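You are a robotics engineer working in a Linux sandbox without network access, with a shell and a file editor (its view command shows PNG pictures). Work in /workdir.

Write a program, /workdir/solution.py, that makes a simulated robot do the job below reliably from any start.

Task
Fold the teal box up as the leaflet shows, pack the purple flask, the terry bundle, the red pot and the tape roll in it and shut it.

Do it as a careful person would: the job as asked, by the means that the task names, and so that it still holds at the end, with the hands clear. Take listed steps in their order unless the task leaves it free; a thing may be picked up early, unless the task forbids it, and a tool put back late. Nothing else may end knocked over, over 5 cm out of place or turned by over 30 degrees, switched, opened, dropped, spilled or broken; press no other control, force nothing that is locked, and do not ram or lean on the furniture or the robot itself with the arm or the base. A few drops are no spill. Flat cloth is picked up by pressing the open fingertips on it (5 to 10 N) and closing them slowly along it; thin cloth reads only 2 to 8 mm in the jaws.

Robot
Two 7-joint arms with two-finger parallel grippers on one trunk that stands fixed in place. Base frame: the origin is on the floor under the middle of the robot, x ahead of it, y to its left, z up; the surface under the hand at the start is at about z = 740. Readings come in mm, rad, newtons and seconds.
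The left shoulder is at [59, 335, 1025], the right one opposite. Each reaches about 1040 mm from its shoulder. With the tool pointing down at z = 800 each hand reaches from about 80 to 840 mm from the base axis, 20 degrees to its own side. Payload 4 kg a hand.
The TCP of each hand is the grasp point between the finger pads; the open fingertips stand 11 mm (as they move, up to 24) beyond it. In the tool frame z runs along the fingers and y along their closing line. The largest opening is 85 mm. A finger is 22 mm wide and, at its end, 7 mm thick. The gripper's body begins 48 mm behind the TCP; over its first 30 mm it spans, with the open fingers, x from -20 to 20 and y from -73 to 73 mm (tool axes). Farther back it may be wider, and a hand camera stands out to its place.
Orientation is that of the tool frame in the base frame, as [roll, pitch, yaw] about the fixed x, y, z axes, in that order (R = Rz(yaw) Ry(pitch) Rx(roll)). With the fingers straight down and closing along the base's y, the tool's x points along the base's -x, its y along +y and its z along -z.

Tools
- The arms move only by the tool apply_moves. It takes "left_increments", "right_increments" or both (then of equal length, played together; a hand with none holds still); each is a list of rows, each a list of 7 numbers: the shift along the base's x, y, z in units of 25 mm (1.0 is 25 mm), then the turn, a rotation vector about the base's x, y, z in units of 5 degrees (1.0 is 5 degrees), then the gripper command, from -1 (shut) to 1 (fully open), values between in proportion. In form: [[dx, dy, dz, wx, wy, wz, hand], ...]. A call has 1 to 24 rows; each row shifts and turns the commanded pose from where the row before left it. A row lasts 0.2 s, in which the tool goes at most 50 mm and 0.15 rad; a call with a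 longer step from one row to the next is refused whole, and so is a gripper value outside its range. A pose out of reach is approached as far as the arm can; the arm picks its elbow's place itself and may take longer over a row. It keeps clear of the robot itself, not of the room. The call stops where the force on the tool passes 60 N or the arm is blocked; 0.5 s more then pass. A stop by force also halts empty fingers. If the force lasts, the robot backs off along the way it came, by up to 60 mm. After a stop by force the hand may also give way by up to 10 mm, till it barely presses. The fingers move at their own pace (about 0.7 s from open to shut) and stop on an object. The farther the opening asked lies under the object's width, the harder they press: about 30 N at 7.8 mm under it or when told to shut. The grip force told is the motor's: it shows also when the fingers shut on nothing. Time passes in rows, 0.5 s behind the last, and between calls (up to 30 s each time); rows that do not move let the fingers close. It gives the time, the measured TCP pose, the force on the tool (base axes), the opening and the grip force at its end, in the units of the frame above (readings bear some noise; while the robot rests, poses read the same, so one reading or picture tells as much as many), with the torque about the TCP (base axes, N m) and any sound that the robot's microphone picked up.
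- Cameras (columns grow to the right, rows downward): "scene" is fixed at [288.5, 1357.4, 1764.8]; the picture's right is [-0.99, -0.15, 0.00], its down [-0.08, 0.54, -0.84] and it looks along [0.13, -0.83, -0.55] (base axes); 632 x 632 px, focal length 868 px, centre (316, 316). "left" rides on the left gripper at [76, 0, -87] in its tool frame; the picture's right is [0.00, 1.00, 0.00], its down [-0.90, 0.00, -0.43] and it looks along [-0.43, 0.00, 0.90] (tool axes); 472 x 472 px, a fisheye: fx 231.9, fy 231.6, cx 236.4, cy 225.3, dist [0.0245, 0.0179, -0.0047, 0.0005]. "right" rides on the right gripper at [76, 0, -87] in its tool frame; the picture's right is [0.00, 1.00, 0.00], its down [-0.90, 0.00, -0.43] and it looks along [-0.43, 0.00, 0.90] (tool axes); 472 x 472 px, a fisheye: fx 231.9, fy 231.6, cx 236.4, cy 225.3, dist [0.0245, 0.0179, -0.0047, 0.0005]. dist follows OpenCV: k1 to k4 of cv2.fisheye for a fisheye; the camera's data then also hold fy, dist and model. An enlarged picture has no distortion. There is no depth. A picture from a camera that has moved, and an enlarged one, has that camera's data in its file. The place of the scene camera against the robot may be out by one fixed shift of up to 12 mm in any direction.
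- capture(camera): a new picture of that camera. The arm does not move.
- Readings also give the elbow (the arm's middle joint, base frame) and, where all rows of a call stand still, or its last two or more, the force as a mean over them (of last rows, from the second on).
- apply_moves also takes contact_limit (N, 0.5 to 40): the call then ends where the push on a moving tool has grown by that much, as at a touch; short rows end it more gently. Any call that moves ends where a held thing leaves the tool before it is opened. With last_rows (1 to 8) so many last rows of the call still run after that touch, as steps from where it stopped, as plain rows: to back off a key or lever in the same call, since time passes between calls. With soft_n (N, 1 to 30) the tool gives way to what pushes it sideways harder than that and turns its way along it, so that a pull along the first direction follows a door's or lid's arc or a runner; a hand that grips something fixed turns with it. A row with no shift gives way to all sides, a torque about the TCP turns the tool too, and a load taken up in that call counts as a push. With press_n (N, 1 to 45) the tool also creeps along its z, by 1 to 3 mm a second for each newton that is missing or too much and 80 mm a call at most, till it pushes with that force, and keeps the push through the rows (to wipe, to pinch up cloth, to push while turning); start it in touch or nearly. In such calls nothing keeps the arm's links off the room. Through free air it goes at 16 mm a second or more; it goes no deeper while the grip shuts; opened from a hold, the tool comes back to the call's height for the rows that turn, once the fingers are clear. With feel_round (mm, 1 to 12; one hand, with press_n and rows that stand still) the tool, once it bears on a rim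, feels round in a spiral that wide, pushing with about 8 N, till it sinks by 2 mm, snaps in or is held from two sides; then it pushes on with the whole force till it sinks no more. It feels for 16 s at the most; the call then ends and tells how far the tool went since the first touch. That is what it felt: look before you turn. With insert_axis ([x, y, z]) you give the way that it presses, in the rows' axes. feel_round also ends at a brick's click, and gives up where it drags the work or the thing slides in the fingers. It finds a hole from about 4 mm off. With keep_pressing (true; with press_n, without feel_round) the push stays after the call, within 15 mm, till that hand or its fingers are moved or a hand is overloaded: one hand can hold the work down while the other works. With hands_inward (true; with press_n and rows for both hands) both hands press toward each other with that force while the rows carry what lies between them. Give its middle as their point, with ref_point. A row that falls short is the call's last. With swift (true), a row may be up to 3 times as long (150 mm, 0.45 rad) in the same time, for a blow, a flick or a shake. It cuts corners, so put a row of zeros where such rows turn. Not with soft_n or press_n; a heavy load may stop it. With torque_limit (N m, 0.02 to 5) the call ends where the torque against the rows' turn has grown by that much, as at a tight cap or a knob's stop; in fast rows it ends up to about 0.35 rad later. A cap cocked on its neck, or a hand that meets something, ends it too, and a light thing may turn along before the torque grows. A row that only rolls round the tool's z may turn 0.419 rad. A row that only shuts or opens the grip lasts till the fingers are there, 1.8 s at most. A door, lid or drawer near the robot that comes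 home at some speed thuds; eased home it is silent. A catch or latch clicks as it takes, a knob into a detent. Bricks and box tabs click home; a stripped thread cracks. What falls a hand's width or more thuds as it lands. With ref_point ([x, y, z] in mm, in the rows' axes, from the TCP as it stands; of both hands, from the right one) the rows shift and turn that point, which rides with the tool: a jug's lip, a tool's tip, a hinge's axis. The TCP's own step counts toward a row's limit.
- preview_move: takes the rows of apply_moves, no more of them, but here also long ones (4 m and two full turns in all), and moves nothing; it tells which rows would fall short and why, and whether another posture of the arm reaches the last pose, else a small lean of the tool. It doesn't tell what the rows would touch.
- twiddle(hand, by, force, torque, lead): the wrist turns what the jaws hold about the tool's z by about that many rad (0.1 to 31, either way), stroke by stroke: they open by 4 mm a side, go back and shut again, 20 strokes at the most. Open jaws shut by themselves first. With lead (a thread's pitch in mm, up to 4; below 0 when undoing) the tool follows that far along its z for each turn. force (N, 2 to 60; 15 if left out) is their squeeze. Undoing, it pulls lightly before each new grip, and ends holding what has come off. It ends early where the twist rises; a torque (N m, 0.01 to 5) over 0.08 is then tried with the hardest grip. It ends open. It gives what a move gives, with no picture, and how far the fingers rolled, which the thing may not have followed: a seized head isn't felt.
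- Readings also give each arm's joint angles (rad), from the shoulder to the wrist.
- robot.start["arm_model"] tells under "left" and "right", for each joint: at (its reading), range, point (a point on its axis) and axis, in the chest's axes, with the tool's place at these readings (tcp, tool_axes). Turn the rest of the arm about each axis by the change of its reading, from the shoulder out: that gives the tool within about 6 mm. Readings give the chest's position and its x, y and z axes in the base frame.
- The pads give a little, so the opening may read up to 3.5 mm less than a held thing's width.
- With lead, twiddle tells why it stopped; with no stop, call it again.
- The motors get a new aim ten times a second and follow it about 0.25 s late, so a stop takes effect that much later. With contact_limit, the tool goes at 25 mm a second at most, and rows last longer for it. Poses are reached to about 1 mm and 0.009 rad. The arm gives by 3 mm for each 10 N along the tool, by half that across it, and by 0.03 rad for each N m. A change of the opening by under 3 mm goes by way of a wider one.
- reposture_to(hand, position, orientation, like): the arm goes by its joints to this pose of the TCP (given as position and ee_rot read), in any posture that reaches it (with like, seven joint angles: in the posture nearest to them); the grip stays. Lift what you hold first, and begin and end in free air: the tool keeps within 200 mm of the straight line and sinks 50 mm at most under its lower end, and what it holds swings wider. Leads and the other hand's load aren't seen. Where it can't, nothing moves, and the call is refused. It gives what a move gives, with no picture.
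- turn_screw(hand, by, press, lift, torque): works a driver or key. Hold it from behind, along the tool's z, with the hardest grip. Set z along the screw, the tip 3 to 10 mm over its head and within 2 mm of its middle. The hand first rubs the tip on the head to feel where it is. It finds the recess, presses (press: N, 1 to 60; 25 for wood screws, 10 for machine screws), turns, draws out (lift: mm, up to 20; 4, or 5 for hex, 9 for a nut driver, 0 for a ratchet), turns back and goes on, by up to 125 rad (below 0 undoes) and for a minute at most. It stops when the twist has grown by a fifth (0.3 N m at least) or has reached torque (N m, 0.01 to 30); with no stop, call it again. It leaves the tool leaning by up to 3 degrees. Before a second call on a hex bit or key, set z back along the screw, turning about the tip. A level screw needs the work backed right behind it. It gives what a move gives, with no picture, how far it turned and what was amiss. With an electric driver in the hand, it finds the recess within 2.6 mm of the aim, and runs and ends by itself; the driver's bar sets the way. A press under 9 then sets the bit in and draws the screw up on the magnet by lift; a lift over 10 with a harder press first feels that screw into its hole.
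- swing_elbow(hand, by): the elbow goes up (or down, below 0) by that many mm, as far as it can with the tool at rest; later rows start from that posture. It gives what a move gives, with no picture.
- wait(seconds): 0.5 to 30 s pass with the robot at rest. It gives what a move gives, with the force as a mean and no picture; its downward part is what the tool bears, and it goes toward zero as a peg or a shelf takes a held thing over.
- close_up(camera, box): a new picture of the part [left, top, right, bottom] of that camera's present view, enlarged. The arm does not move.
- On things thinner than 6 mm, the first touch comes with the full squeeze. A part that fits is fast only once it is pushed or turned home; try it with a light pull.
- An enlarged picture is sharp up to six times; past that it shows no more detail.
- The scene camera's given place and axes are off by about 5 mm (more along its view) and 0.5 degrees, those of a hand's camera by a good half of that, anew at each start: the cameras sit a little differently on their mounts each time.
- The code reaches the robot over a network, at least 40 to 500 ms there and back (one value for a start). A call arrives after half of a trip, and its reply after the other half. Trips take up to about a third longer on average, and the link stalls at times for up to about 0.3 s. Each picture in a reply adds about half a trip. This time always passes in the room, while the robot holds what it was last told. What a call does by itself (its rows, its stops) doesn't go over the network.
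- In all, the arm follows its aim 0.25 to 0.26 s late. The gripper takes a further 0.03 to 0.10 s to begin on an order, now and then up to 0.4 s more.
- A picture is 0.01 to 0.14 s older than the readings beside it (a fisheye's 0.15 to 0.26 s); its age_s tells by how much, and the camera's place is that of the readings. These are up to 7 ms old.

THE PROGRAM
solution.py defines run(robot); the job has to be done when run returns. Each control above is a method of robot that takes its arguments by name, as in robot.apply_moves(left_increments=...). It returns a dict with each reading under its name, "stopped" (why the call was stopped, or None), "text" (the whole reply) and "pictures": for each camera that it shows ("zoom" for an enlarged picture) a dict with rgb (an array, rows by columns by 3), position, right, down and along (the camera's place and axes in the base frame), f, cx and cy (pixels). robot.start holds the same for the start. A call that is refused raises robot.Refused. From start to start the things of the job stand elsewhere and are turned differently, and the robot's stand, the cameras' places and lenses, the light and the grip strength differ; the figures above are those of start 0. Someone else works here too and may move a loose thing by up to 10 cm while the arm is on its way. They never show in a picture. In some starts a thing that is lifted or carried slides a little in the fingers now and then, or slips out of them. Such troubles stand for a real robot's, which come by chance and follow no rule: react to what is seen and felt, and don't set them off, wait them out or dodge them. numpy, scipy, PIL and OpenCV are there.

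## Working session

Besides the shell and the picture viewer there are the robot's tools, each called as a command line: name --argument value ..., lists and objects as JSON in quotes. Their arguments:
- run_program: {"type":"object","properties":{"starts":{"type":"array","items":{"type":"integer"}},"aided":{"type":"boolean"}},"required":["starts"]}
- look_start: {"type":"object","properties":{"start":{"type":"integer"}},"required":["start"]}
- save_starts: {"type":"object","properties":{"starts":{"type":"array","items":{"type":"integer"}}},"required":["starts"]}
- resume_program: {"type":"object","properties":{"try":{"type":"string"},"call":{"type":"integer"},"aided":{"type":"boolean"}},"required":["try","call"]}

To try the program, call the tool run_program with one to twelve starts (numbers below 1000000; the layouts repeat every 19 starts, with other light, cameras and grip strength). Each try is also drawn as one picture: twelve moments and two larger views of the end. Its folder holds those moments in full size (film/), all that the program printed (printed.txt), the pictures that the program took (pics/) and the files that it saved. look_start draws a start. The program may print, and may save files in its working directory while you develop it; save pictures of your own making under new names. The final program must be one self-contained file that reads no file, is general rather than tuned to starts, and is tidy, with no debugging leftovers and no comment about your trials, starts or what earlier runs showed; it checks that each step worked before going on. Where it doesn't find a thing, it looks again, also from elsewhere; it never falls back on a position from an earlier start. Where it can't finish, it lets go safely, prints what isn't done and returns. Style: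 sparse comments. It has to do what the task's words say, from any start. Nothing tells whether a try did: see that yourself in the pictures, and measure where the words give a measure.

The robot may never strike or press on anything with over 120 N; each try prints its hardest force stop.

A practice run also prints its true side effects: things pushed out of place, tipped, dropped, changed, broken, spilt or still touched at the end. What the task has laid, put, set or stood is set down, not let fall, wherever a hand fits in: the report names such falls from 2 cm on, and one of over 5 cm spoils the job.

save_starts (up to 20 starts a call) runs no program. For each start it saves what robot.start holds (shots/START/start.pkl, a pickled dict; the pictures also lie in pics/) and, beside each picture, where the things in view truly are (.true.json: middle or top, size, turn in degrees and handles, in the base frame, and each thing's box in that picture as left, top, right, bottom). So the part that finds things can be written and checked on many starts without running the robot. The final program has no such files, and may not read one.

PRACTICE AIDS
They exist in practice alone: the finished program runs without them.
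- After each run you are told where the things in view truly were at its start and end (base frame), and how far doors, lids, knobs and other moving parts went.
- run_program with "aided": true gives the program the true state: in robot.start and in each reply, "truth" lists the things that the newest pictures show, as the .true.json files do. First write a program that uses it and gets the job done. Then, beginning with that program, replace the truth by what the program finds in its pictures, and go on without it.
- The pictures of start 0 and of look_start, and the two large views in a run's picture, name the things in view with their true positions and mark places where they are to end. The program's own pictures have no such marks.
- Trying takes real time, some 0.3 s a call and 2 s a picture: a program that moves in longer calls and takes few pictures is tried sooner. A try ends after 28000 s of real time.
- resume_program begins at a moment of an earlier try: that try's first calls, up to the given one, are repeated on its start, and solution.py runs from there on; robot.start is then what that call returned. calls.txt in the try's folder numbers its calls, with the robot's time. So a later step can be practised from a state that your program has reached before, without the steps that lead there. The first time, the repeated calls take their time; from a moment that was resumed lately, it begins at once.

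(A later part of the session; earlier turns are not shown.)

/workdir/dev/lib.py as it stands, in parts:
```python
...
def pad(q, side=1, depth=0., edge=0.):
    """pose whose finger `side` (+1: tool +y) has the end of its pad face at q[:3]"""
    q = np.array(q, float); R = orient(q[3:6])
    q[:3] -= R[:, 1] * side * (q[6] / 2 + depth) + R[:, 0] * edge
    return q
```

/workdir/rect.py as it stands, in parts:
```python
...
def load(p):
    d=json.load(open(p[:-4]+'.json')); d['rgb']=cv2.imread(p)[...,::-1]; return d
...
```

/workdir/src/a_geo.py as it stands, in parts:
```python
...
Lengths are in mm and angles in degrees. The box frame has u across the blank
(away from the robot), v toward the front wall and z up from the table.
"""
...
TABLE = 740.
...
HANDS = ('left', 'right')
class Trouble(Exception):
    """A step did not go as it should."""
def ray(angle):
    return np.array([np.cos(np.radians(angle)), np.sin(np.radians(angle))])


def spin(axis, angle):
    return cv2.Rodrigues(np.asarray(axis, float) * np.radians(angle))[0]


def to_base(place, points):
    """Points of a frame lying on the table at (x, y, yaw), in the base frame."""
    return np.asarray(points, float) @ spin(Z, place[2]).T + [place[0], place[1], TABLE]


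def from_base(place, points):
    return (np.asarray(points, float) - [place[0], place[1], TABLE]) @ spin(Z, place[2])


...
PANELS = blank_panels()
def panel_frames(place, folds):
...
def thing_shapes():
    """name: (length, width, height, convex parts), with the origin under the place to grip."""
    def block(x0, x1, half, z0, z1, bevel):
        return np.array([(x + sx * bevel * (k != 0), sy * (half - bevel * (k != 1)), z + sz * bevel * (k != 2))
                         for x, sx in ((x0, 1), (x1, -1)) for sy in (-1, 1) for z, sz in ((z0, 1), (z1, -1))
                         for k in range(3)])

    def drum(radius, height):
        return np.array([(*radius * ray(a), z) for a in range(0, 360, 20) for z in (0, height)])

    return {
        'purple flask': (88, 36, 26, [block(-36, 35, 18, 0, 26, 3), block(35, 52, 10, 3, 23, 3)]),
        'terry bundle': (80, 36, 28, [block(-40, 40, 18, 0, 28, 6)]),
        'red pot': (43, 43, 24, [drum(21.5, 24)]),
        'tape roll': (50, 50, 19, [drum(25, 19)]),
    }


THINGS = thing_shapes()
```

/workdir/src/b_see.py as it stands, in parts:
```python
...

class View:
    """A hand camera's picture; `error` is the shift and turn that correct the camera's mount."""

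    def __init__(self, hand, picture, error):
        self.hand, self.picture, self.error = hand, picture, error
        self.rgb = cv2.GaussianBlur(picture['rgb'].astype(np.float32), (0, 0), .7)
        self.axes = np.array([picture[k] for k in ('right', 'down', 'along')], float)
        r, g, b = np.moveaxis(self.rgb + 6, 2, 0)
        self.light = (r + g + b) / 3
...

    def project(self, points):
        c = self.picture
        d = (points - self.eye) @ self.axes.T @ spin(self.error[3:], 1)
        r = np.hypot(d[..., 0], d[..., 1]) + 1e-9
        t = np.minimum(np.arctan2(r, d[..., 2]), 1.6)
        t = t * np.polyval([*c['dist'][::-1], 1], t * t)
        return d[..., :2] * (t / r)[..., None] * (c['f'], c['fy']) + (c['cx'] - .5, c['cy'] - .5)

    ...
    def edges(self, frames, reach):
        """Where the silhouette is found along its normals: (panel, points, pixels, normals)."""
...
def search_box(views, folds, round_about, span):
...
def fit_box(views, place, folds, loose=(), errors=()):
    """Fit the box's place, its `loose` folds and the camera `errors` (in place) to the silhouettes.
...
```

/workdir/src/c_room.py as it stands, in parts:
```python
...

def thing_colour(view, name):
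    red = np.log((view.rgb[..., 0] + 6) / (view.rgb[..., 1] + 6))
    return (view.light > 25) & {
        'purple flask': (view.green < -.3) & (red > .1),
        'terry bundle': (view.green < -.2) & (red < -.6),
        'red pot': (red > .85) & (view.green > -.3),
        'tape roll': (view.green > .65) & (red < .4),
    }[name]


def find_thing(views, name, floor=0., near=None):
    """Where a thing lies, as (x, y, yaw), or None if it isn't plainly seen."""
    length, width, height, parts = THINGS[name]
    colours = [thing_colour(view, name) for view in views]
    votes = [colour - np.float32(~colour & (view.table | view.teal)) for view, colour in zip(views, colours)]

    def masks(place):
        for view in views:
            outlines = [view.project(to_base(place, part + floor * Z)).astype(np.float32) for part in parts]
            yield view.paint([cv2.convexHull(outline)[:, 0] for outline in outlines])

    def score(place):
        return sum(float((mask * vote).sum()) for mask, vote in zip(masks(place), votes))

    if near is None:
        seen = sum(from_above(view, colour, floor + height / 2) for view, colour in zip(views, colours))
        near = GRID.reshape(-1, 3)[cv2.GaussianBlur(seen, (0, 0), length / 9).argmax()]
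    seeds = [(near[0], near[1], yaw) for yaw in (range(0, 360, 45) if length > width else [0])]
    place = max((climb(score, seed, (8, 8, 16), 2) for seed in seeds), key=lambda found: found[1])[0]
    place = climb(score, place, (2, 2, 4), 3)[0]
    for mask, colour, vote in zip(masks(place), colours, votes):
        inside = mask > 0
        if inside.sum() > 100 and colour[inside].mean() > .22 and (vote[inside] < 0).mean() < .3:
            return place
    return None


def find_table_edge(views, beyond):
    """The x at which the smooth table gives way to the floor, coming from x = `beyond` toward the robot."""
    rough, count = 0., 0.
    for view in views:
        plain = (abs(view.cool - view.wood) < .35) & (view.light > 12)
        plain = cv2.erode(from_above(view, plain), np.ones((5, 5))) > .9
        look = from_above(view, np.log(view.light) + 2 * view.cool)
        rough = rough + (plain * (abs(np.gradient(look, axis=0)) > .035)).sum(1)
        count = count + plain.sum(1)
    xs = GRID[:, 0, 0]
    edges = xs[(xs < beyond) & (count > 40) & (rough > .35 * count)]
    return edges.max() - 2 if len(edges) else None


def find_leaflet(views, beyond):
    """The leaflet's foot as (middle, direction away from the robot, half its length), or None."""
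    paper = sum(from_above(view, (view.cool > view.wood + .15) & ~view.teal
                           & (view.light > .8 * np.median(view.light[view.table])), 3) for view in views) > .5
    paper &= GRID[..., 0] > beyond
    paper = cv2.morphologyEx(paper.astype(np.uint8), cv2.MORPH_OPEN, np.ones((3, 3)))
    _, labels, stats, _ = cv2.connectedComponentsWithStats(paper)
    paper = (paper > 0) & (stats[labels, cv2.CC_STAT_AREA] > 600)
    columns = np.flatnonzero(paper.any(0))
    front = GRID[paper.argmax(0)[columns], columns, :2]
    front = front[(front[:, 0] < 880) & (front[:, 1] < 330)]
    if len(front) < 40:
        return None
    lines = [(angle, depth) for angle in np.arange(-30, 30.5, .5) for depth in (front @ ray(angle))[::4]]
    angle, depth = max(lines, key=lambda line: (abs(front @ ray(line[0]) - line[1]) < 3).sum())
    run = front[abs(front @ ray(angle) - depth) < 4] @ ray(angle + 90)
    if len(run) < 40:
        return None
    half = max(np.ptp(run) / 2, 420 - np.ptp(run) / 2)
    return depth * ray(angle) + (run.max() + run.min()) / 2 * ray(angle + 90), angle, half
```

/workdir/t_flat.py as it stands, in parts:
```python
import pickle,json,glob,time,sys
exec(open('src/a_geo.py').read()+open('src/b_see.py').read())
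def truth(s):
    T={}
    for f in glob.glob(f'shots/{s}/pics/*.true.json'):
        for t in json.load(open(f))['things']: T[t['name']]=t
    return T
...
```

```bash
cd /workdir; cat > t4.py <<'E'
from t_flat import *
exec(open('src/c_room.py').read())
F=pickle.load(open('flat.pkl','rb')); rows=[]
for n in THINGS:
  row=[]; out=[]
  for s in range(19):
    S=pickle.load(open(f'shots/{s}/start.pkl','rb')); q,E=F[s]; T=truth(s); v=View('left',S['pictures']['left'],E['left'])
    c=np.int32(v.project(np.array(T[n]['centre']))); pad=np.pad(S['pictures']['left']['rgb'],((60,60),(60,60),(0,0)))
    sl=np.s_[c[1]+20:c[1]+100,c[0]+20:c[0]+100]; m=np.pad(thing_colour(v,n),60)[sl]; tb=np.pad(v.table,60)[sl]; tl=np.pad(v.teal,60)[sl]
    row.append(np.vstack([pad[sl][...,::-1],np.uint8(np.stack([m*255,tl*150,tb*120],-1))]))
    pick=(np.pad(abs(v.cool-v.wood)+abs(v.green-np.median(v.green[v.table])),60)[sl]); k=pick>np.percentile(pick,97); px=np.median(pad[sl][k],0)+6
    out.append(f'{np.log(px[0]/px[1]):.1f},{np.log(px[1]/px[2]):.2f}')
  print(n,' '.join(out)); rows.append(np.hstack(row))
print([round(float(np.median((v:=View('left',pickle.load(open(f'shots/{s}/start.pkl','rb'))['pictures'][h],np.zeros(6))).green[v.teal])),2) for s in range(19) for h in ['right']])
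print([round(float(np.median((v:=View('left',pickle.load(open(f'shots/{s}/start.pkl','rb'))['pictures'][h],np.zeros(6))).cool[v.teal]-v.wood)),2) for s in range(19) for h in ['right']])
print([round(float(np.median((v:=View('left',pickle.load(open(f'shots/{s}/start.pkl','rb'))['pictures'][h],np.zeros(6))).green[v.table])),2) for s in range(19) for h in ['right']])
cv2.imwrite('pics/m.png',cv2.resize(np.vstack(rows),None,fx=1.25,fy=1.25))
E
python3 t4.py
```

```text
purple flask 0.3,0.77 0.3,-0.14 -0.6,0.09 0.3,-0.47 0.2,-0.58 0.2,-0.40 0.3,-0.41 0.3,-0.45 0.3,-0.26 0.3,-0.54 0.2,-0.43 -0.6,0.08 0.3,-0.56 0.3,0.19 -0.3,-0.02 0.3,-0.50 0.2,-0.37 0.3,-0.31 -0.5,0.13
terry bundle -1.6,-0.18 -1.6,-0.27 -1.5,-0.16 -1.6,-0.25 -1.8,-0.32 -1.6,-0.27 -1.6,-0.26 -1.6,-0.25 -1.6,-0.24 -1.4,-0.22 -1.5,-0.24 -1.5,-0.22 -1.6,-0.27 -1.5,-0.22 -1.6,-0.29 -1.6,-0.23 -1.5,-0.28 -1.4,-0.20 -1.5,-0.18
red pot 1.1,0.40 0.9,0.24 -0.6,0.10 -0.7,0.02 0.7,0.08 -0.7,0.03 -0.7,0.04 -0.5,0.04 -0.7,0.05 -0.6,0.06 -1.3,-0.23 0.4,1.36 0.3,1.31 -1.3,-0.21 -1.4,-0.27 0.0,0.04 -0.7,-0.01 0.5,0.09 0.2,1.16
tape roll 0.3,1.87 0.2,1.46 0.0,0.69 0.1,0.67 0.1,1.29 0.2,1.24 0.1,1.23 0.2,1.14 0.1,0.92 0.2,1.64 0.1,1.04 0.2,1.56 0.2,1.35 0.3,1.64 0.2,1.32 0.3,1.38 0.1,1.20 0.2,1.27 0.3,1.37
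[0.09, 0.04, 0.08, 0.0, -0.0, 0.01, 0.04, 0.03, 0.03, 0.08, 0.05, 0.06, 0.04, 0.12, 0.02, 0.03, -0.02, 0.09, 0.12]
[0.93, 0.93, 0.88, 0.92, 0.93, 0.94, 0.92, 0.93, 0.92, 0.86, 0.91, 0.9, 0.93, 0.91, 0.93, 0.9, 0.92, 0.87, 0.88]
[0.34, 0.27, 0.3, 0.24, 0.22, 0.25, 0.28, 0.27, 0.25, 0.3, 0.29, 0.29, 0.28, 0.34, 0.25, 0.24, 0.21, 0.33, 0.33]
```

View /workdir/pics/m.png

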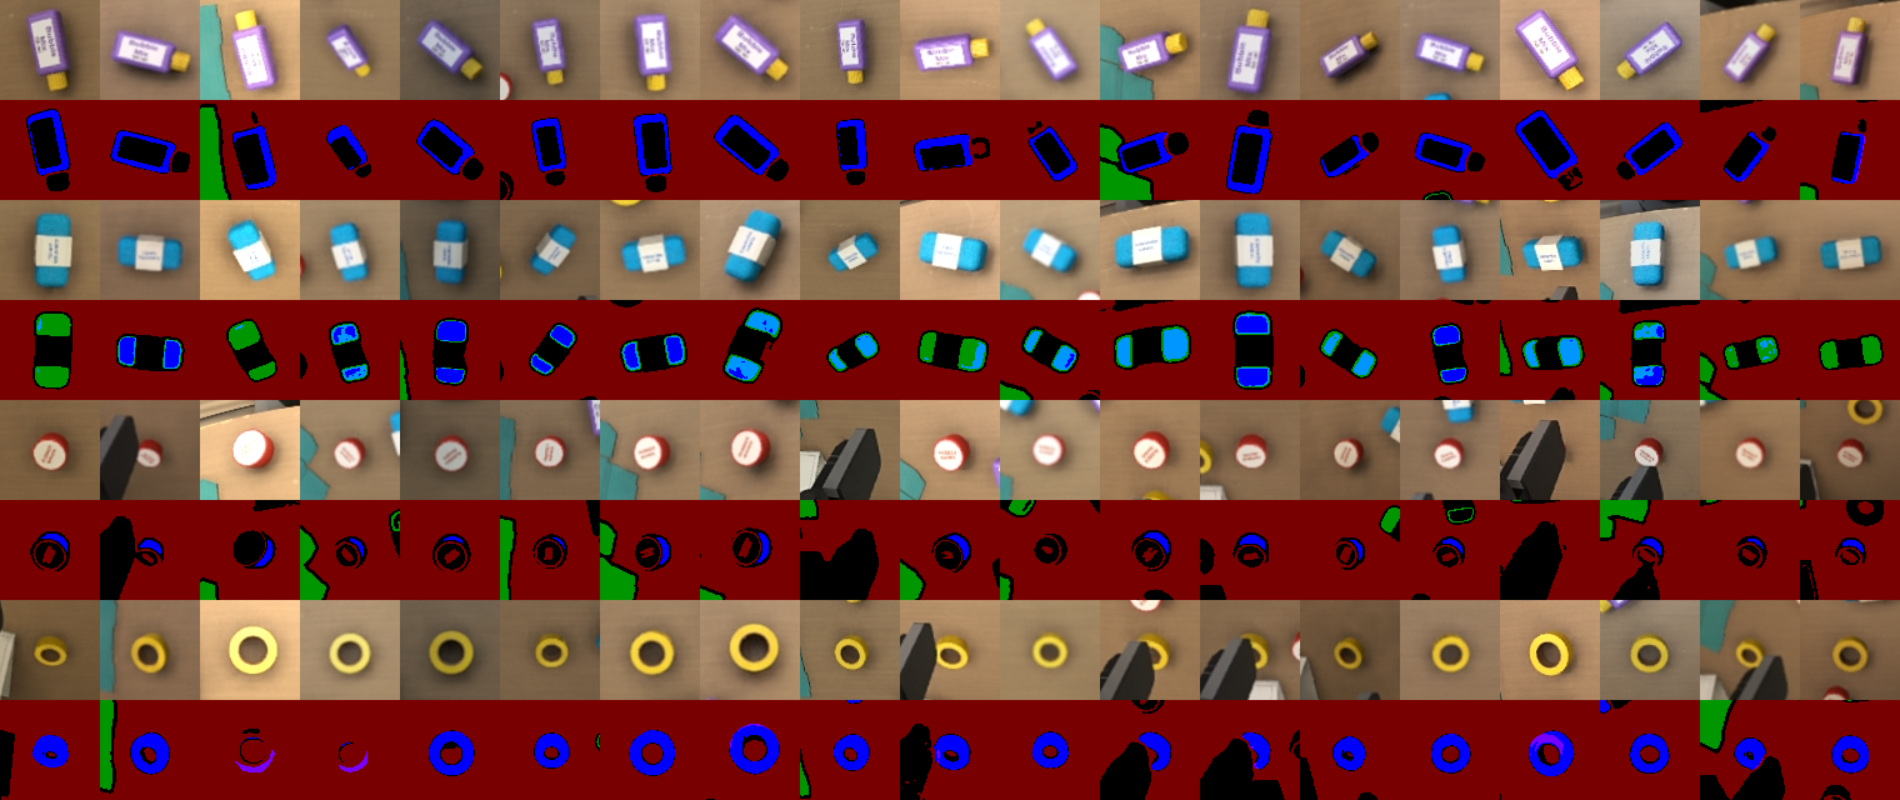

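```bash
cd /workdir; python3 - <<'E'
s=open('src/b_see.py').read()
old=s[s.index("class View:"):s.index("    def project(self")]
new='''def chroma(rgb):
    logs = np.log(rgb + 6)
    return logs[..., 0] - logs[..., 1], logs[..., 1] - logs[..., 2]


class Camera:
    """What is learnt about a hand's camera: the error of its mount and the colour it gives the table."""

    def __init__(self, picture):
        self.error = np.zeros(6)
        rgb = cv2.blur(picture['rgb'].astype(np.float32), (5, 5))
        red, yellow = chroma(rgb)
        wood = (red + yellow > .25) & (yellow < .6) & (red > 0) & (rgb[..., 1] > 45)
        self.wood = np.median(red[wood]), np.median(yellow[wood])


class View:
    """A hand camera's picture, with its colours measured against the table's."""

    def __init__(self, camera, picture):
        self.error, self.picture = camera.error, picture
        self.axes = np.array([picture[k] for k in ('right', 'down', 'along')], float)
        rgb = cv2.GaussianBlur(picture['rgb'].astype(np.float32), (0, 0), .7)
        self.light = rgb.mean(2)
        self.red, self.yellow = np.array(chroma(rgb)) - np.reshape(camera.wood, (2, 1, 1))
        self.teal = (self.red < -.55) & (self.yellow > -.4) & (self.light > 15)
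        self.table = (np.hypot(self.red, self.yellow) < .14) & (self.light > 22)
        # Zero on wood and on dark things alike, so that half its height marks the card's edge.
        self.card = rgb[..., 1] - rgb[..., 0] * np.exp(-camera.wood[0])
        self.votes = cv2.resize(self.teal.astype(np.float32) - self.table, None, fx=.5, fy=.5,
                                interpolation=cv2.INTER_AREA)

    @property
    def eye(self):
        return self.picture['position'] + self.error[:3] @ self.axes

'''
open('src/b_see.py','w').write(s.replace(old,new))
s=open('src/c_room.py').read()
old=s[s.index("def thing_colour"):s.index("def find_thing")]
new='''def thing_colour(view, name):
    """The pixels of a thing's own colour, and the least share of its silhouette that they fill."""
    red, yellow = view.red, view.yellow
    colour, share = {
        'purple flask': ((yellow < -.45) & (red > -.2), .15),
        'terry bundle': ((yellow < -.39) & (red < -.7), .25),
        'red pot': ((red > .2) & (yellow < .4), .07),
        'tape roll': ((yellow > .22) & (red < .2), .3),
    }[name]
    return colour & (view.light > 30), share


'''
s=s.replace(old,new)
s=s.replace('''    colours = [thing_colour(view, name) for view in views]
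    votes = [colour - np.float32(~colour & (view.table | view.teal)) for view, colour in zip(views, colours)]
''','''    colours, shares = zip(*(thing_colour(view, name) for view in views))
    votes = [np.select([colour, view.table | view.teal, view.light > 110], [1., -1., .3]).astype(np.float32)
             for view, colour in zip(views, colours)]
''').replace("colour[inside].mean() > .22 and (vote[inside] < 0).mean() < .3","colour[inside].mean() > shares[0] and (vote[inside] < 0).mean() < .36")
s=s.replace("plain = (abs(view.cool - view.wood) < .35) & (view.light > 12)","plain = (np.hypot(view.red, view.yellow) < .22) & (view.light > 12)").replace("np.log(view.light) + 2 * view.cool)","np.log(view.light + 1) - view.red - view.yellow)")
s=s.replace("(count > 40) & (rough > .35 * count)]\n    return edges.max() - 2","(count > 100) & (rough > .35 * count)]\n    return edges.max() - 5")
s=s.replace("(view.cool > view.wood + .15) & ~view.teal","(view.red + view.yellow < -.2) & (view.red > -.4)")
open('src/c_room.py','w').write(s)
s=open('src/a_geo.py').read()
s=s.replace("[block(-36, 35, 18, 0, 26, 3), block(35, 52, 10, 3, 23, 3)]","[block(-36, 34, 18, 0, 26, 3), block(34, 52, 10, 3, 23, 3)]")
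open('src/a_geo.py','w').write(s)
E
cat > t3.py <<'E'
from t_flat import *
exec(open('src/c_room.py').read())
for s in range(19):
    S=pickle.load(open(f'shots/{s}/start.pkl','rb')); T=truth(s); b=T['teal box']
    V=[View(Camera(S['pictures'][h]),S['pictures'][h]) for h in HANDS]; t0=time.time()
    p=search_box(V,{},(500,-140,-10),(130,160,40)); q,f,sp,n=fit_box(V,p,{},errors=[v.error for v in V])
    o=f"{s} {(q-np.r_[b['centre'][:2],b['yaw']%360-180]).round(1)} {n} edge {find_table_edge(V,q[0])}"; L=find_leaflet(V,q[0]+60); o+=f' leaf {L and (L[0].round().tolist(),float(L[1]),round(L[2]))}'
    for n in THINGS:
        p=find_thing(V,n); t=T[n]
        o+=' | '+('None' if p is None else str(np.r_[from_base((*t['centre'][:2],t['yaw']),[p[0],p[1],740])[:2],(p[2]-t['yaw']+90)%180-90 if n[0] in 'pt' and n[1]!='a' else 0].round().astype(int)))
    print(o,round(time.time()-t0,1))
E
python3 t3.py
```

```text
0 [-0.1  1.1  0.4] 320 edge 298.0 leaf ([693.0, -121.0], -14.5, 215) | [-9 -1  2] | [ 2 -1  1] | [ 0 -1  0] | [-1  1  0] 1.0
1 [ 0.9 -0.5 -0.7] 373 edge 301.0 leaf ([711.0, -233.0], -13.5, 213) | [-8 -2 -1] | [ 0 -3  1] | [1 4 0] | [-2  0  0] 1.1
2 [-1.7  2.5  0.4] 392 edge 295.0 leaf ([717.0, -130.0], -18.5, 220) | [-7 -3  0] | [ 3  3 -1] | [-3  0  0] | [3 0 0] 1.0
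3 [ 1.5 -0.7 -0. ] 339 edge 352.0 leaf ([785.0, -334.0], -6.0, 219) | [-7 -2  0] | [ 0 -3 -2] | [ 1 -1  0] | [-1  2  0] 1.1
4 [ 0.1  0.  -0.5] 402 edge 247.0 leaf ([706.0, -128.0], 3.0, 248) | [-8 -1 -1] | [-1  2 -2] | [1 1 0] | [ 0 -3  0] 1.1
5 [ 0.   0.8 -0.3] 396 edge 247.0 leaf ([586.0, -234.0], -0.5, 216) | [-9  0 -1] | [-2  2 -1] | [1 1 0] | [-1  1  0] 1.1
6 [ 0.6  1.8 -0.1] 325 edge 250.0 leaf ([632.0, -192.0], -11.0, 211) | [-7  3  0] | [-1  4  0] | [ 2 -2  0] | [0 1 0] 1.1
7 [-3.8  1.6 -0.2] 360 edge None leaf ([651.0, -234.0], -5.5, 259) | [-9  4 -1] | [-5 -3  0] | [4 1 0] | [-2 -4  0] 1.1
8 [2.4 1.6 0.7] 370 edge 349.0 leaf ([764.0, -244.0], 4.5, 254) | [-8  2  0] | [-2  4  1] | [-4  0  0] | [1 3 0] 1.0
9 [ 0.   0.7 -0.3] 358 edge 349.0 leaf ([834.0, -34.0], -4.0, 211) | [-7 -1 -1] | [1 1 1] | [1 0 0] | [ 1 -2  0] 1.0
10 [ 0.1 -1.1  0.3] 393 edge 247.0 leaf ([689.0, -66.0], -6.5, 238) | [-6  0  0] | [-3  0  0] | [-1  2  0] | [-2 -1  0] 1.0
11 [-0.8  1.7  0.2] 347 edge 295.0 leaf ([795.0, -123.0], -3.5, 267) | [-7  2  1] | [-2 -4 -1] | [-2  0  0] | [-2 -3  0] 0.9
12 [-0.4  0.9  0.4] 382 edge 298.0 leaf ([763.0, -131.0], 4.0, 211) | [-8 -1  0] | [ 1 -3 -1] | [-1  0  0] | [ 3 -1  0] 1.0
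13 [ 2.5 -2.8 -0.1] 280 edge 202.0 leaf ([642.0, -163.0], -3.5, 212) | [-11  -1   2] | [0 5 2] | [ 5 -2  0] | [-5  2  0] 1.1
14 [ 3.9 -2.2  0.6] 399 edge 301.0 leaf ([779.0, -93.0], 1.0, 213) | [-9 -3 -1] | [ 3 -4  0] | [3 2 0] | [ 0 -3  0] 1.0
15 [ 3.   1.2 -0.1] 346 edge 352.0 leaf ([793.0, -165.0], 3.5, 222) | [-7  0  0] | [ 0  3 -1] | [-6  0  0] | [ 0 -2  0] 1.0
16 [ 3.1 -1.9  0.1] 407 edge 301.0 leaf ([759.0, -214.0], -14.5, 214) | [-5 -1  0] | [ 1 -3 -4] | [ 1 -2  0] | [ 3 -3  0] 1.0
17 [2.9 0.2 0.6] 399 edge 250.0 leaf ([732.0, -87.0], 6.0, 211) | [-10  -1   1] | [ 0  1 -1] | [0 0 0] | [2 4 0] 1.0
18 [ 1.  -0.8  0.3] 419 edge 298.0 leaf ([702.0, -180.0], -2.0, 216) | [-8  0  0] | [ 1 -2  0] | [ 0 -2  0] | [ 1 -3  0] 1.0
```

```bash
cd /workdir; for r in 018 019 020 023 024 027; do echo == $r; sed -n '/^def run/,$p' runs/${r}_start2/solution.py | cut -c1-260; done; head -8 runs/028_start2/calls.txt | cut -c1-200; cut -c1-200 runs/022_start2/printed.txt | head -30;  cut -c1-200 runs/021_start2/printed.txt | head -30
```

```text
== 018
def run(robot):
    b = Bot(robot); P = b.P; locate(b); b.axis = [-.24, 0, -.97]; print(b.cmd)
    b.go(right=P(-140, -140, 120, 180)); b.go(right=P(-140, -140, 120, -90, 0, -8, 20))
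    fold_ear(b, -1, -1); fold_ear(b, 1, -1)
    release(b, 'left'); b.go(left=P(0, 160, 130, 90, 0, 10, 20)); locate(b, 'left right')
    hold(b, 'right', P(0, -35, 3, -90, 0, -15), 25, (0, .2))
    fold_ear(b, -1, 1, 14); fold_ear(b, 1, 1, 14); locate(b, 'left')
    front_a(b)
== 019
def run(robot):
    b = Bot(robot); P = b.P; locate(b, 'left'); b.axis = [0, .2, -.98]
    front_a(b); front_b(b)
== 020
def run(robot):
    b = Bot(robot); P = b.P; locate(b, 'left'); b.axis = [0, .2, -.98]
    front_a(b); front_b(b)
== 023
def run(robot):
    b = Bot(robot); P = b.P; locate(b, 'left'); b.axis = [0, .2, -.98]; h = 'left'
    b.go(left=[P(55, 80, 24, 0, 10, 0, 36)], step=8)
    b.go(left=[P(55, 84, 24, 0, 10, 0, 14)] * 4); b.angles(h)
    release(b, 'right', 120)
    b.go(right=P(-90, 0, 130, -90, -10, 0)); b.go(right=P(-90, 0, 130, 180, -10, 0))
    b.go(right=[P(-50, 85, 100, 180, -10, 0), P(-50, 85, 66, 180, -10, 0)])
    for z in (56, 52, 48, 44, 40):
        b.go(right=[P(-50, 85, z, 180, -10, 0)] * 3, step=2); b.show('press'); b.angles(h)
    b.go(left=[P(55, 86, 24, 0, 10, 0, 0)] * 4); b.show('pinch'); b.angles(h)
    b.go(left=[P(55, 86, 24, 0, 10, 0, 14)] * 4); b.show('loose'); b.angles(h)
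    b.go(right=[P(-50, 85, 66, 180, -10, 0), P(-50, 85, 100, 180, -10, 0)], step=8); b.angles(h)
    b.go(left=[P(55, 80, 24, 0, 10, 0, 60)] * 4); b.angles(h)
== 024
def run(robot):
    b = Bot(robot); P = b.P; locate(b, 'left')
    b.go(left=P(55, 86, 130, 0, 0, 10, 30), right=P(-140, -100, 150, 180))
    b.go(left=P(40, -100, 130, 0, 8, 25, 0), right=P(-150, -250, 130, 180)); locate(b)
    hold(b, 'left', P(40, -240, 3, 0, 8, 25), 42, (-.25, 0)); locate(b)
    fold_flat(b, (-79.5, -240), (-1, 0), 42.5, 180, 165, 2)
    release(b, 'left'); 
    b.go(left=P(0, -100, 130, 0, 0, 25), right=P(-100, -340, 130, 180))
    b.go(left=P(-40, -100, 130, -180, -8, 25), right=P(150, -340, 130, 0)); locate(b)
    hold(b, 'left', P(-40, -240, 3, -180, -8, 25), 42, (.25, 0)); locate(b)
    fold_flat(b, (79.5, -240), (1, 0), 42.5, 0, 165, 2)
    release(b, 'left')
    b.go(left=P(0, -200, 130, -180, 0, 25), right=P(0, -380, 130, -90)); locate(b)
    hold(b, 'left', P(0, -190, 3, -180, 0, 25), 42, (0, -.25)); locate(b)
    fold_flat(b, (0, -308), (0, -1), 43, -90, 125, 0)
    release(b, 'left')
== 027
def run(robot):
    b = Bot(robot); P = b.P; locate(b, 'left right')
    b.go(left=P(30, -100, 130, -180, -5, 30), right=P(-100, -360, 130, -90))
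    b.go(left=P(30, -100, 130, 0, -5, 30), right=P(-150, -300, 130, 180)); locate(b)
    hold(b, 'left', P(25, -235, 5, 0, -5, 33), 42, (-.25, 0)); locate(b)
    fold_flat(b, (-79.5, -235), (-1, 0), 42.5, 180, 160, 2)
    release(b, 'left'); b.go(left=P(0, 95, 140, 0, 0, 20, 36)); locate(b, 'left right')
    grip_front(b); raise_lid(b); locate(b, 'left right'); shut(b)
1 2.2 s apply_moves
2 2.3 s capture
3 2.4 s capture
4 7.8 s apply_moves
5 8.6 s apply_moves
6 11.0 s apply_moves
7 13.4 s apply_moves
8 15.3 s apply_moves
  box [509.7 -83.5] 1.4 t 236.3
     front_wall=90 inner_wall=119 Lback_ear=90 Lfront_ear=90 Lside=87 Rback_ear=90 Rside=87 wall_top=52 | box [53.  0.  1.] -2 0
press | l [55.5 83.8 23.0] e[0.5 -0.2 -1.0] a0.3 F[-0.4 -0.0 0.3] w13.9 | r [-49.6 85.4 54.9] e[0.4 0.4 -1.1] a0.4 F[-0.2 0.1 0.2] w0.0 
      | box [54.  0.  1.] -2 0
press | l [55.5 83.8 23.0] e[0.5 -0.2 -1.0] a0.3 F[-0.1 0.1 -0.1] w13.9 | r [-49.6 85.2 50.5] e[0.4 0.2 -1.5] a0.4 F[0.1 0.1 0.3] w0.0 
      | box [54.  0.  1.] -2 0
press | l [55.5 83.8 23.0] e[0.5 -0.2 -1.0] a0.3 F[-0.3 0.4 0.1] w13.9 | r [-49.6 85.2 46.8] e[0.4 0.2 -1.2] a0.4 F[0.0 -0.1 -0.1] w0.0 
      | box [54.  0.  1.] -2 0
press | l [55.5 83.8 23.0] e[0.5 -0.2 -1.0] a0.3 F[-0.4 0.2 -0.3] w13.9 | r [-49.3 85.1 43.1] e[0.7 0.1 -0.9] a0.4 F[0.2 -0.0 0.1] w0.0 
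      | box [54.  0.  1.] -2 0
press | l [55.5 83.8 23.0] e[0.5 -0.2 -1.0] a0.3 F[-0.4 0.2 -0.2] w13.9 | r [-49.2 85.3 38.7] e[0.8 0.3 -1.3] a0.4 F[-0.1 0.3 -0.1] w0.0 
      | box [54.  0.  1.] -2 0
pinch | l [54.3 85.1 23.4] e[-0.7 -0.9 -0.6] a0.7 F[-0.9 0.1 -0.3] w8.9 | r [-49.2 85.5 38.8] e[0.8 0.5 -1.2] a0.3 F[-0.2 -0.0 -0.2] w0.0 
     inner_wall=121 wall_top=58 | box [55. -1.  2.] -1 0
loose | l [55.3 84.9 23.4] e[0.3 -1.1 -0.6] a0.4 F[0.1 -0.1 -0.2] w15.5 | r [-49.1 85.4 38.8] e[0.9 0.4 -1.2] a0.5 F[-0.0 -0.2 0.2] w0.0 
     inner_wall=118 wall_top=52 | box [55.  2.  2.] -1 0
      | box [55.  2.  2.] -1 0
     front_wall=58 inner_wall=72 Lside=84 Rside=83 wall_top=30 | box [56. -8.  1.] -1 0
  box [509.8 -83.4] 1.5 t 236.3
pinch | l [0.5 86.4 29.1] e[0.5 0.4 -0.9] a0.3 F[-0.5 -2.3 0.0] w9.2 
     front_wall=91 inner_wall=122 Lback_ear=90 Lfront_ear=90 Lside=88 Rback_ear=90 Rfront_ear=90 Rside=88 wall_top=58 | box [0. 0. 1.] -1 0
down | l [0.6 86.4 28.8] e[0.6 0.4 16.8] a0.1 F[-8.0 5.2 28.8] w9.2 
     inner_wall=120 wall_top=59 | box [0. 0. 1.] -1 0
     front_wall=89 inner_wall=112 wall_top=47 | box [0. 0. 1.] -1 0
pinch | l [0.7 86.5 21.4] e[0.7 0.5 -0.6] a0.3 F[0.4 -1.9 0.3] w9.2 
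     inner_wall=122 wall_top=58 | box [0. 0. 1.] -1 0
down | l [0.9 86.5 21.2] e[0.9 0.5 17.2] a0.4 F[-7.5 5.8 28.8] w9.2 
     wall_top=60 | box [0. 0. 1.] -1 0
     inner_wall=115 wall_top=48 | box [0. 0. 1.] -1 0
     front_wall=87 inner_wall=98 wall_top=45 | box [0. 0. 1.] -1 0
```

```bash
cd /workdir; cat > src/d_arms.py <<'E'
# ---------------------------------------------------------------- moving

ORIGIN = (0., 0., 0.)
ROLL_RANGE = {'left': (-205, 135), 'right': (-135, 205)}
WRIST_BEHIND_TIP = 333.


def pose(u, v, z, az, lean=(0, 0), w=0, push=(0, 0, 0)):
    """A hand's pose: its fingertips, the side its camera is on, its lean, its opening, and the push (N) it gives."""
    return np.array([u, v, z, az, *lean, w, *push], float)


def raised(p, z):
    return np.r_[p[:2], z, p[3:7], 0, 0, 0]


def tool_axes(p):
    return spin((-p[5], p[4], 0), 1) @ spin(Z, p[3]) @ np.diag([1., -1., -1.])


def aside(p, y):
    """The pose shifted along the closing line of its fingers."""
    return np.r_[p[:3] + y * tool_axes(p)[:, 1], p[3:]]


def tip_length(w):
    return np.sqrt(57.5 ** 2 - (w / 2 - 5.7) ** 2) - 33


def hand_points(p):
    """Corners of the fingers, the knuckles, the body and the camera."""
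    half = p[6] / 2
    corners = [(11, half + 7, 0), (-11, half + 7, 0), (11, half + 18, -22), (-11, half + 18, -22),
               (20, min(half + 32, 73), -51), (-20, min(half + 32, 73), -51), (100, 25, -95), (-58, 65, -100)]
    return np.array([(x, y * s, z) for x, y, z in corners for s in (-1, 1)]) @ tool_axes(p).T + p[:3]


class Arms:
    """Moves the hands through poses that are given in a frame lying on the table."""

    def __init__(self, robot):
        self.robot, self.now, self.model = robot, robot.start, robot.start['arm_model']
        self.clicks = 0
        self.aim = {hand: np.r_[0, 0, 0, az, 0, 0, min(self.opening(hand), 85.)] for hand, az in zip(HANDS, (-180, 180))}
        self.shoulder = {hand: np.add(self.model[hand]['point'][1], self.now['chest position']) for hand in HANDS}
        for hand in HANDS:
            self.resync(hand)

    def note(self, reply):
        self.now = reply
        self.clicks += str(reply.get('heard', '')).count('click')

    def wait(self, seconds):
        self.note(self.robot.wait(seconds=seconds))

    def opening(self, hand):
        return self.now[hand + '_opening']

    def force(self, hand, place=ORIGIN):
        return np.array(self.now.get(hand + '_mean force', self.now[hand + '_ft_force'])) @ spin(Z, place[2])

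    def measured(self, hand):
        axes = Rotation.from_euler('xyz', self.now[hand + '_ee_rot']).as_matrix()
        az, w = self.aim[hand][[3, 6]]
        up = -axes[:, 2]
        lean = up[:2] * np.degrees(1 / np.sinc(np.arccos(min(up[2], 1.)) / np.pi))
        x = spin((-lean[1], lean[0], 0), -1) @ axes[:, 0]
        az += (np.degrees(np.arctan2(x[1], x[0])) - az + 180) % 360 - 180
        return np.r_[self.now[hand + '_position'] + axes[:, 2] * tip_length(w), az, lean, w]

    def resync(self, hand):
        self.aim[hand] = self.measured(hand)

    def where(self, hand, place=ORIGIN):
        """The measured fingertips with the commanded turn and opening."""
        aim = self.aim[hand]
        lean = np.r_[aim[4:6], 0] @ spin(Z, place[2])
        return pose(*from_base(place, self.measured(hand)[:3]), aim[3] - place[2], lean[:2], aim[6])

    def give(self, hand):
        """How far the fingertips give way for each newton, in the arm's present posture."""
        model, tip = self.model[hand], self.measured(hand)
        turn, shift, levers = np.eye(3), np.array(self.now['chest position'], float), []
        for axis, point, zero, angle in zip(model['axis'], model['point'], model['at'], self.now[hand + '_joint angles']):
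            levers.append(np.cross(turn @ axis, tip[:3] - turn @ point - shift))
            joint = spin(axis, np.degrees(angle - zero))
            turn, shift = turn @ joint, shift + turn @ (point - joint @ point)
        levers, z = np.array(levers), tool_axes(tip)[:, 2]
        return levers.T @ levers / 1e6 + .18 * np.eye(3) + .12 * np.outer(z, z)

    def move(self, place, step=30., still=0, touch=None, **ways):
        """Play each named hand's poses, then `still` rows at rest. With `touch` (N), tells whether it touched."""
        def tcp(p):
            axes = tool_axes(p)
            return p[:3] - axes[:, 2] * tip_length(p[6]), axes

        turn, goals = spin(Z, place[2]), {}
        for hand, way in ways.items():
            give = self.give(hand) @ turn
            goals[hand] = [np.r_[to_base(place, p[:3]) + give @ p[7:], p[3] + place[2], turn[:2, :2] @ p[4:6], p[6]]
                           for p in np.atleast_2d(way)]
        paths = {hand: [self.aim[hand]] for hand in ways}
        for i in range(max(map(len, goals.values())) + still):
            legs = {hand: (paths[hand][-1], way[min(i, len(way) - 1)]) for hand, way in goals.items()}
            count = max(max(np.linalg.norm(tcp(b)[0] - tcp(a)[0]) / step, np.linalg.norm(b[3:6] - a[3:6]) / 7.5)
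                        for a, b in legs.values())
            for hand, (a, b) in legs.items():
                paths[hand] += list(np.linspace(a, b, max(int(np.ceil(count - 1e-6)), 1) + 1)[1:])
        rows = {}
        for hand, path in paths.items():
            tcps = [tcp(p) for p in path]
            rows[hand] = [np.r_[(b[0] - a[0]) / 25, Rotation.from_matrix(b[1] @ a[1].T).as_rotvec(degrees=True) / 5,
                                np.clip(p[6] / 42.5 - 1, -1, 1)].round(5).tolist()
                          for a, b, p in zip(tcps, tcps[1:], path[1:])]
        total = min(map(len, rows.values()))
        for first in range(0, total, 24):
            options = {hand + '_increments': rows[hand][first:first + 24] for hand in ways}
            if touch:
                options['contact_limit'] = touch
            try:
                self.note(self.robot.apply_moves(**options))
            except self.robot.Refused as refusal:
                raise Trouble(f'a move was refused: {refusal}')
            for hand in ways:
                self.aim[hand] = paths[hand][min(first + 24, total)]
            halt = self.now['stopped'] or next((key for key in self.now if 'out of reach' in key), None)
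            if halt:
                for hand in ways:
                    self.resync(hand)
                if touch and self.now['stopped']:
                    return True
                raise Trouble(halt)
        return False


E
cat > src/e_plan.py <<'E'
# ---------------------------------------------------------------- where the box has to lie

class Crease:
    """A flat panel that the right fingers lift by its edge while the left ones hold the blank down."""

    def __init__(self, hinge, out, width, holder, overfold, least):
        self.hinge, self.out, self.width = np.array(hinge, float), np.array(out, float), width
        self.holder, self.overfold, self.least = holder, overfold, least
        self.az = np.degrees(np.arctan2(out[1], out[0]))

    def finger(self, reach, z, inward=0., upward=0.):
        """The right hand with the face of its shut fingers `reach` from the hinge."""
        return pose(*(self.hinge + self.out * (reach + 11)), z, self.az, push=(*(-inward * self.out), upward))


CREASES = {
    ('side', -1): Crease((-84, 40), (-1, 0), 51, pose(46, 40, 3, 0, (8, 20)), 156, 80),
    ('side', 1): Crease((84, 40), (1, 0), 51, pose(-46, 40, 3, -180, (-8, 20)), 156, 80),
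    ('wing', -1): Crease((-79.5, -230), (-1, 0), 42.5, pose(28, -230, 4.5, 0, (-3, 33)), 165, 86),
    ('wing', 1): Crease((79.5, -230), (1, 0), 42.5, pose(-28, -230, 4.5, -180, (-10, 33)), 165, 86),
    'flap': Crease((0, -308), (0, -1), 43, pose(0, -185, 4, -180, (-8, 28)), 130, 55),
}
BACK_HOLD = pose(0, -35, 3, -90, (0, -15))
FRONT_HOLD = pose(0, 40, 3, -180, (0, 20))
STEP_POSES = {
    **{name: [('left', crease.holder), ('right', crease.finger(crease.width + 6, 0)), ('right', crease.finger(-40, 15))]
       for name, crease in CREASES.items()},
    'back ears': [('left', FRONT_HOLD)] + [('right', pose(u, -141, 11, -90, (0, -8), 10)) for u in (-130, 130)],
    'front ears': [('right', BACK_HOLD)] + [('left', pose(u, v, 11, 90, (0, 8), 10))
                                            for u, v in ((-130, 141), (130, 141), (80, 62))],
    'front wall': [('left', pose(0, 212, 0, 90)), ('left', pose(0, 60, 48, 90)), ('left', pose(55, 86, 24, 0, (10, 0)))],
    'lid': [('right', pose(0, -320, 20, 180, (0, -25), 36)), ('left', pose(40, -50, 5, -90, w=50))],
}
BEFORE_LATCH = [('side', -1), ('side', 1), 'back ears', 'front ears', 'front wall']
AFTER_LATCH = [('wing', -1), ('wing', 1), 'flap', 'lid']
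PLACES = np.stack(np.meshgrid(np.arange(320., 640, 6), np.arange(-280., 61, 17), np.arange(-24., 17, 4)), -1).reshape(-1, 3)


def carry(places, points):
    """Box points in the base frame, for many places at once."""
    points = np.atleast_2d(points)
    flat = (points[:, 0] + 1j * points[:, 1]) * np.exp(1j * np.radians(places[:, 2:])) + places[:, :1] + 1j * places[:, 1:2]
    return np.stack([flat.real, flat.imag, 0 * flat.real + points[:, 2] + TABLE], -1)


def discs(name, place):
    """Centres and radius of the discs that cover a thing."""
    length, width = THINGS[name][:2]
    if length == width:
        return np.array([place[:2]]), width / 2
    return place[:2] + np.outer([-1, 0, 1], ray(place[2])) * (length - width + 8) / 2, width / 2 + 4


def crowding(step, places, name, spot):
    """The gap between a thing and the ground that a step needs."""
    zones = ((160, -385, 160), (82, 0, 230)) if step in BEFORE_LATCH else ((160, -385, -140), (105, -140, 125))
    centres, radius = discs(name, spot)
    local = (centres @ [1, 1j] - places[:, :1] - 1j * places[:, 1:2]) * np.exp(-1j * np.radians(places[:, 2:]))
    gaps = [np.hypot(np.maximum(abs(local.real) - half, 0), local.imag - np.clip(local.imag, back, front))
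            for half, back, front in zones]
    return np.min(gaps, axis=(0, 2)) - radius


class Room:
    """The table's near edge, the leaflet and the shoulders, and the margins that they leave."""

    def __init__(self, edge, leaflet, shoulder):
        self.edge, self.leaflet, self.shoulder = edge, leaflet, shoulder

    def leaflet_gap(self, points):
        middle, angle, half = self.leaflet
        flat = points[..., :2] - middle
        return np.maximum(.72 * (points[..., 2] - TABLE) - flat @ ray(angle), abs(flat @ ray(angle + 90)) - half - 5).min(-1)

    def stretch(self, hand, places, p):
        wrist = carry(places, p[:3] - WRIST_BEHIND_TIP * tool_axes(p)[:, 2])[:, 0]
        return np.linalg.norm(wrist - self.shoulder[hand], axis=1)

    def pose_margin(self, hand, places, p):
        stretch = self.stretch(hand, places, p)
        return np.min([718 - stretch, stretch - 250, self.leaflet_gap(carry(places, hand_points(p))) - 5], axis=0)

    def margin(self, step, places, folds):
        frames = panel_frames(ORIGIN, folds)
        card = np.vstack([panel[3][::4] @ frames[name][0].T + frames[name][1] for name, panel in PANELS.items()])
        resting = [(-84, 89, 0), (-84, -89, 0), (-55, -300, 0)]
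        margins = [self.pose_margin(hand, places, p) for hand, p in STEP_POSES[step]]
        margins += [self.leaflet_gap(carry(places, card - TABLE * Z)) - 8, carry(places, resting)[..., 0].min(1) - self.edge - 10]
        if step in CREASES:
            # The fingers must come down clearly on the table or clearly off it.
            crease = CREASES[step]
            rim = carry(places, np.r_[crease.hinge + crease.out * (crease.width + 5), 0])[:, 0, 0]
            margins.append(abs(rim - self.edge) - 13)
        return np.min(margins, axis=0)

    def best_place(self, step, place, folds, things):
        """Where this step, and if possible the following ones, has most room."""
        group = BEFORE_LATCH if step in BEFORE_LATCH else AFTER_LATCH
        cost = -4 * np.minimum(self.margin(step, PLACES, folds), 10)
        for later in group[group.index(step):]:
            cost -= 1.5 * np.clip(self.margin(later, PLACES, folds), -12, 12)
            if later in CREASES:
                cost += .06 * np.maximum(self.stretch('left', PLACES, CREASES[later].holder) - 560, 0)
        for name, spot in things.items():
            cost += 25 * (crowding(step, PLACES, name, spot) < 14)
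        cost += .02 * np.hypot(*(PLACES[:, :2] - place[:2]).T) + .1 * abs(PLACES[:, 2] - place[2]) + .15 * abs(PLACES[:, 2] + 4)
        return PLACES[cost.argmin()]


E
cat > t5.py <<'E'
from t_flat import *
exec(''.join(open('src/'+f).read() for f in ('c_room.py','d_arms.py','e_plan.py')))
for s in range(19):
    S=pickle.load(open(f'shots/{s}/start.pkl','rb')); T=truth(s); b=T['teal box']
    V=[View(Camera(S['pictures'][h]),S['pictures'][h]) for h in HANDS]; t0=time.time()
    q=np.r_[b['centre'][:2],b['yaw']%360-180]
    room=Room(find_table_edge(V,q[0]) or 200,find_leaflet(V,q[0]+60),{'left':np.array([59,335,1025]),'right':np.array([59,-335,1025])})
    things={n:find_thing(V,n) for n in THINGS}; folds={}; o=f'{s} {q.astype(int)} e{room.edge:.0f}'
    for step in BEFORE_LATCH+AFTER_LATCH:
        m=room.margin(step,q[None],folds)[0]; c=min([crowding(step,q[None],n,p)[0] for n,p in things.items()]+[99])
        if m<0 or c<3 or not -26<q[2]<19:
            q=room.best_place(step,q,folds,things); mv=[n for n,p in things.items() if crowding(step,q[None],n,p)[0]<10]
            for n in mv: del things[n]
            o+=f' | {step}->{q.astype(int)} m{room.margin(step,q[None],folds)[0]:.0f} {[n[:3] for n in mv] or ""}'
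        if step in CREASES: folds[step]=88; o+=f' ({room.stretch("left",q[None],CREASES[step].holder)[0]:.0f})'
        if 'ears' in step: folds.update({('ear',su,1 if 'front' in step else -1):90 for su in (-1,1)})
        if step=='front wall': folds.update(front=90,top=85,inner=95)
    print(o.replace("'",""))
E
python3 t5.py
```

```text
0 [ 414 -186    4] e298 (567) (453) | back ears->[ 428 -195    4] m14  (694) (653) (650)
1 [ 490 -245  -14] e301 | (side, -1)->[ 476 -246   12] m12  (629) (539) | (wing, -1)->[ 422 -110    8] m13  (622) (582) (579)
2 [505 -83   1] e298 | (side, -1)->[ 482 -110    4] m21  (579) (439) (659) | (wing, 1)->[452 -76  -4] m33  (549) (558)
3 [ 550 -269  -42] e352 | (side, -1)->[ 470 -229    8] m12  (625) (520) | (wing, -1)->[470 -93  -4] m12 [red] (635) (573) (582)
4 [ 535 -121    0] e247 (644) | (side, 1)->[ 494 -127   -4] m16  (467) (677) (614) (624)
5 [ 433 -179  -12] e247 | (side, -1)->[ 422 -212    4] m13  (590) | (side, 1)->[ 386 -263    8] m15  (507) | (wing, -1)->[ 368 -246    8] m10  (708) (683) (672) | lid->[ 362 -229   -4] m12 
6 [ 456 -262  -24] e250 | (side, -1)->[ 428 -195    4] m17 [red] (583) (468) (694) | (wing, 1)->[ 380 -127   -4] m30  (558) (560)
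7 [ 472 -229  -20] e200 (713) | (side, 1)->[ 440 -246    0] m26  (517) | (wing, -1)->[ 422 -127    8] m15  (636) (597) (593)
8 [ 589 -224   -1] e349 | (side, -1)->[ 458 -178    0] m15  (609) (474) (696) (645) (648)
9 [ 606 -106  -36] e349 | (side, -1)->[ 458 -144    0] m15  (589) (449) (669) (616) (620)
10 [485  11 -21] e247 (606) (423) (562) (475) (502)
11 [541 -89 -19] e295 | (side, -1)->[ 458 -178   -4] m13  (621) (477) (694) (639) (644)
12 [ 461 -161   19] e298 | (side, -1)->[ 470 -161   16] m13  (560) (468) (693) (663) (655)
13 [ 376 -163  -14] e202 (578) (422) | back ears->[ 458 -161   -4] m12  (681) (624) (630)
14 [ 516 -210  -18] e304 | (side, -1)->[ 422 -195    8] m12  (567) (465) (691) (657) (651)
15 [ 595 -126   -2] e352 | (side, -1)->[ 458 -110    0] m12  (571) (425) (642) (587) (592)
16 [ 475 -134  -18] e301 (653) (479) | back ears->[ 476 -144   -8] m19  (676) (612) (623)
17 [490  13 -30] e250 | (side, -1)->[470 -25  -4] m70  (556) (388) (586) (518) (531)
18 [ 533 -150    1] e298 (653) | (side, 1)->[ 458 -229    0] m56  (514) | (wing, -1)->[536 -25  -8] m65  (632) (556) (575)
```

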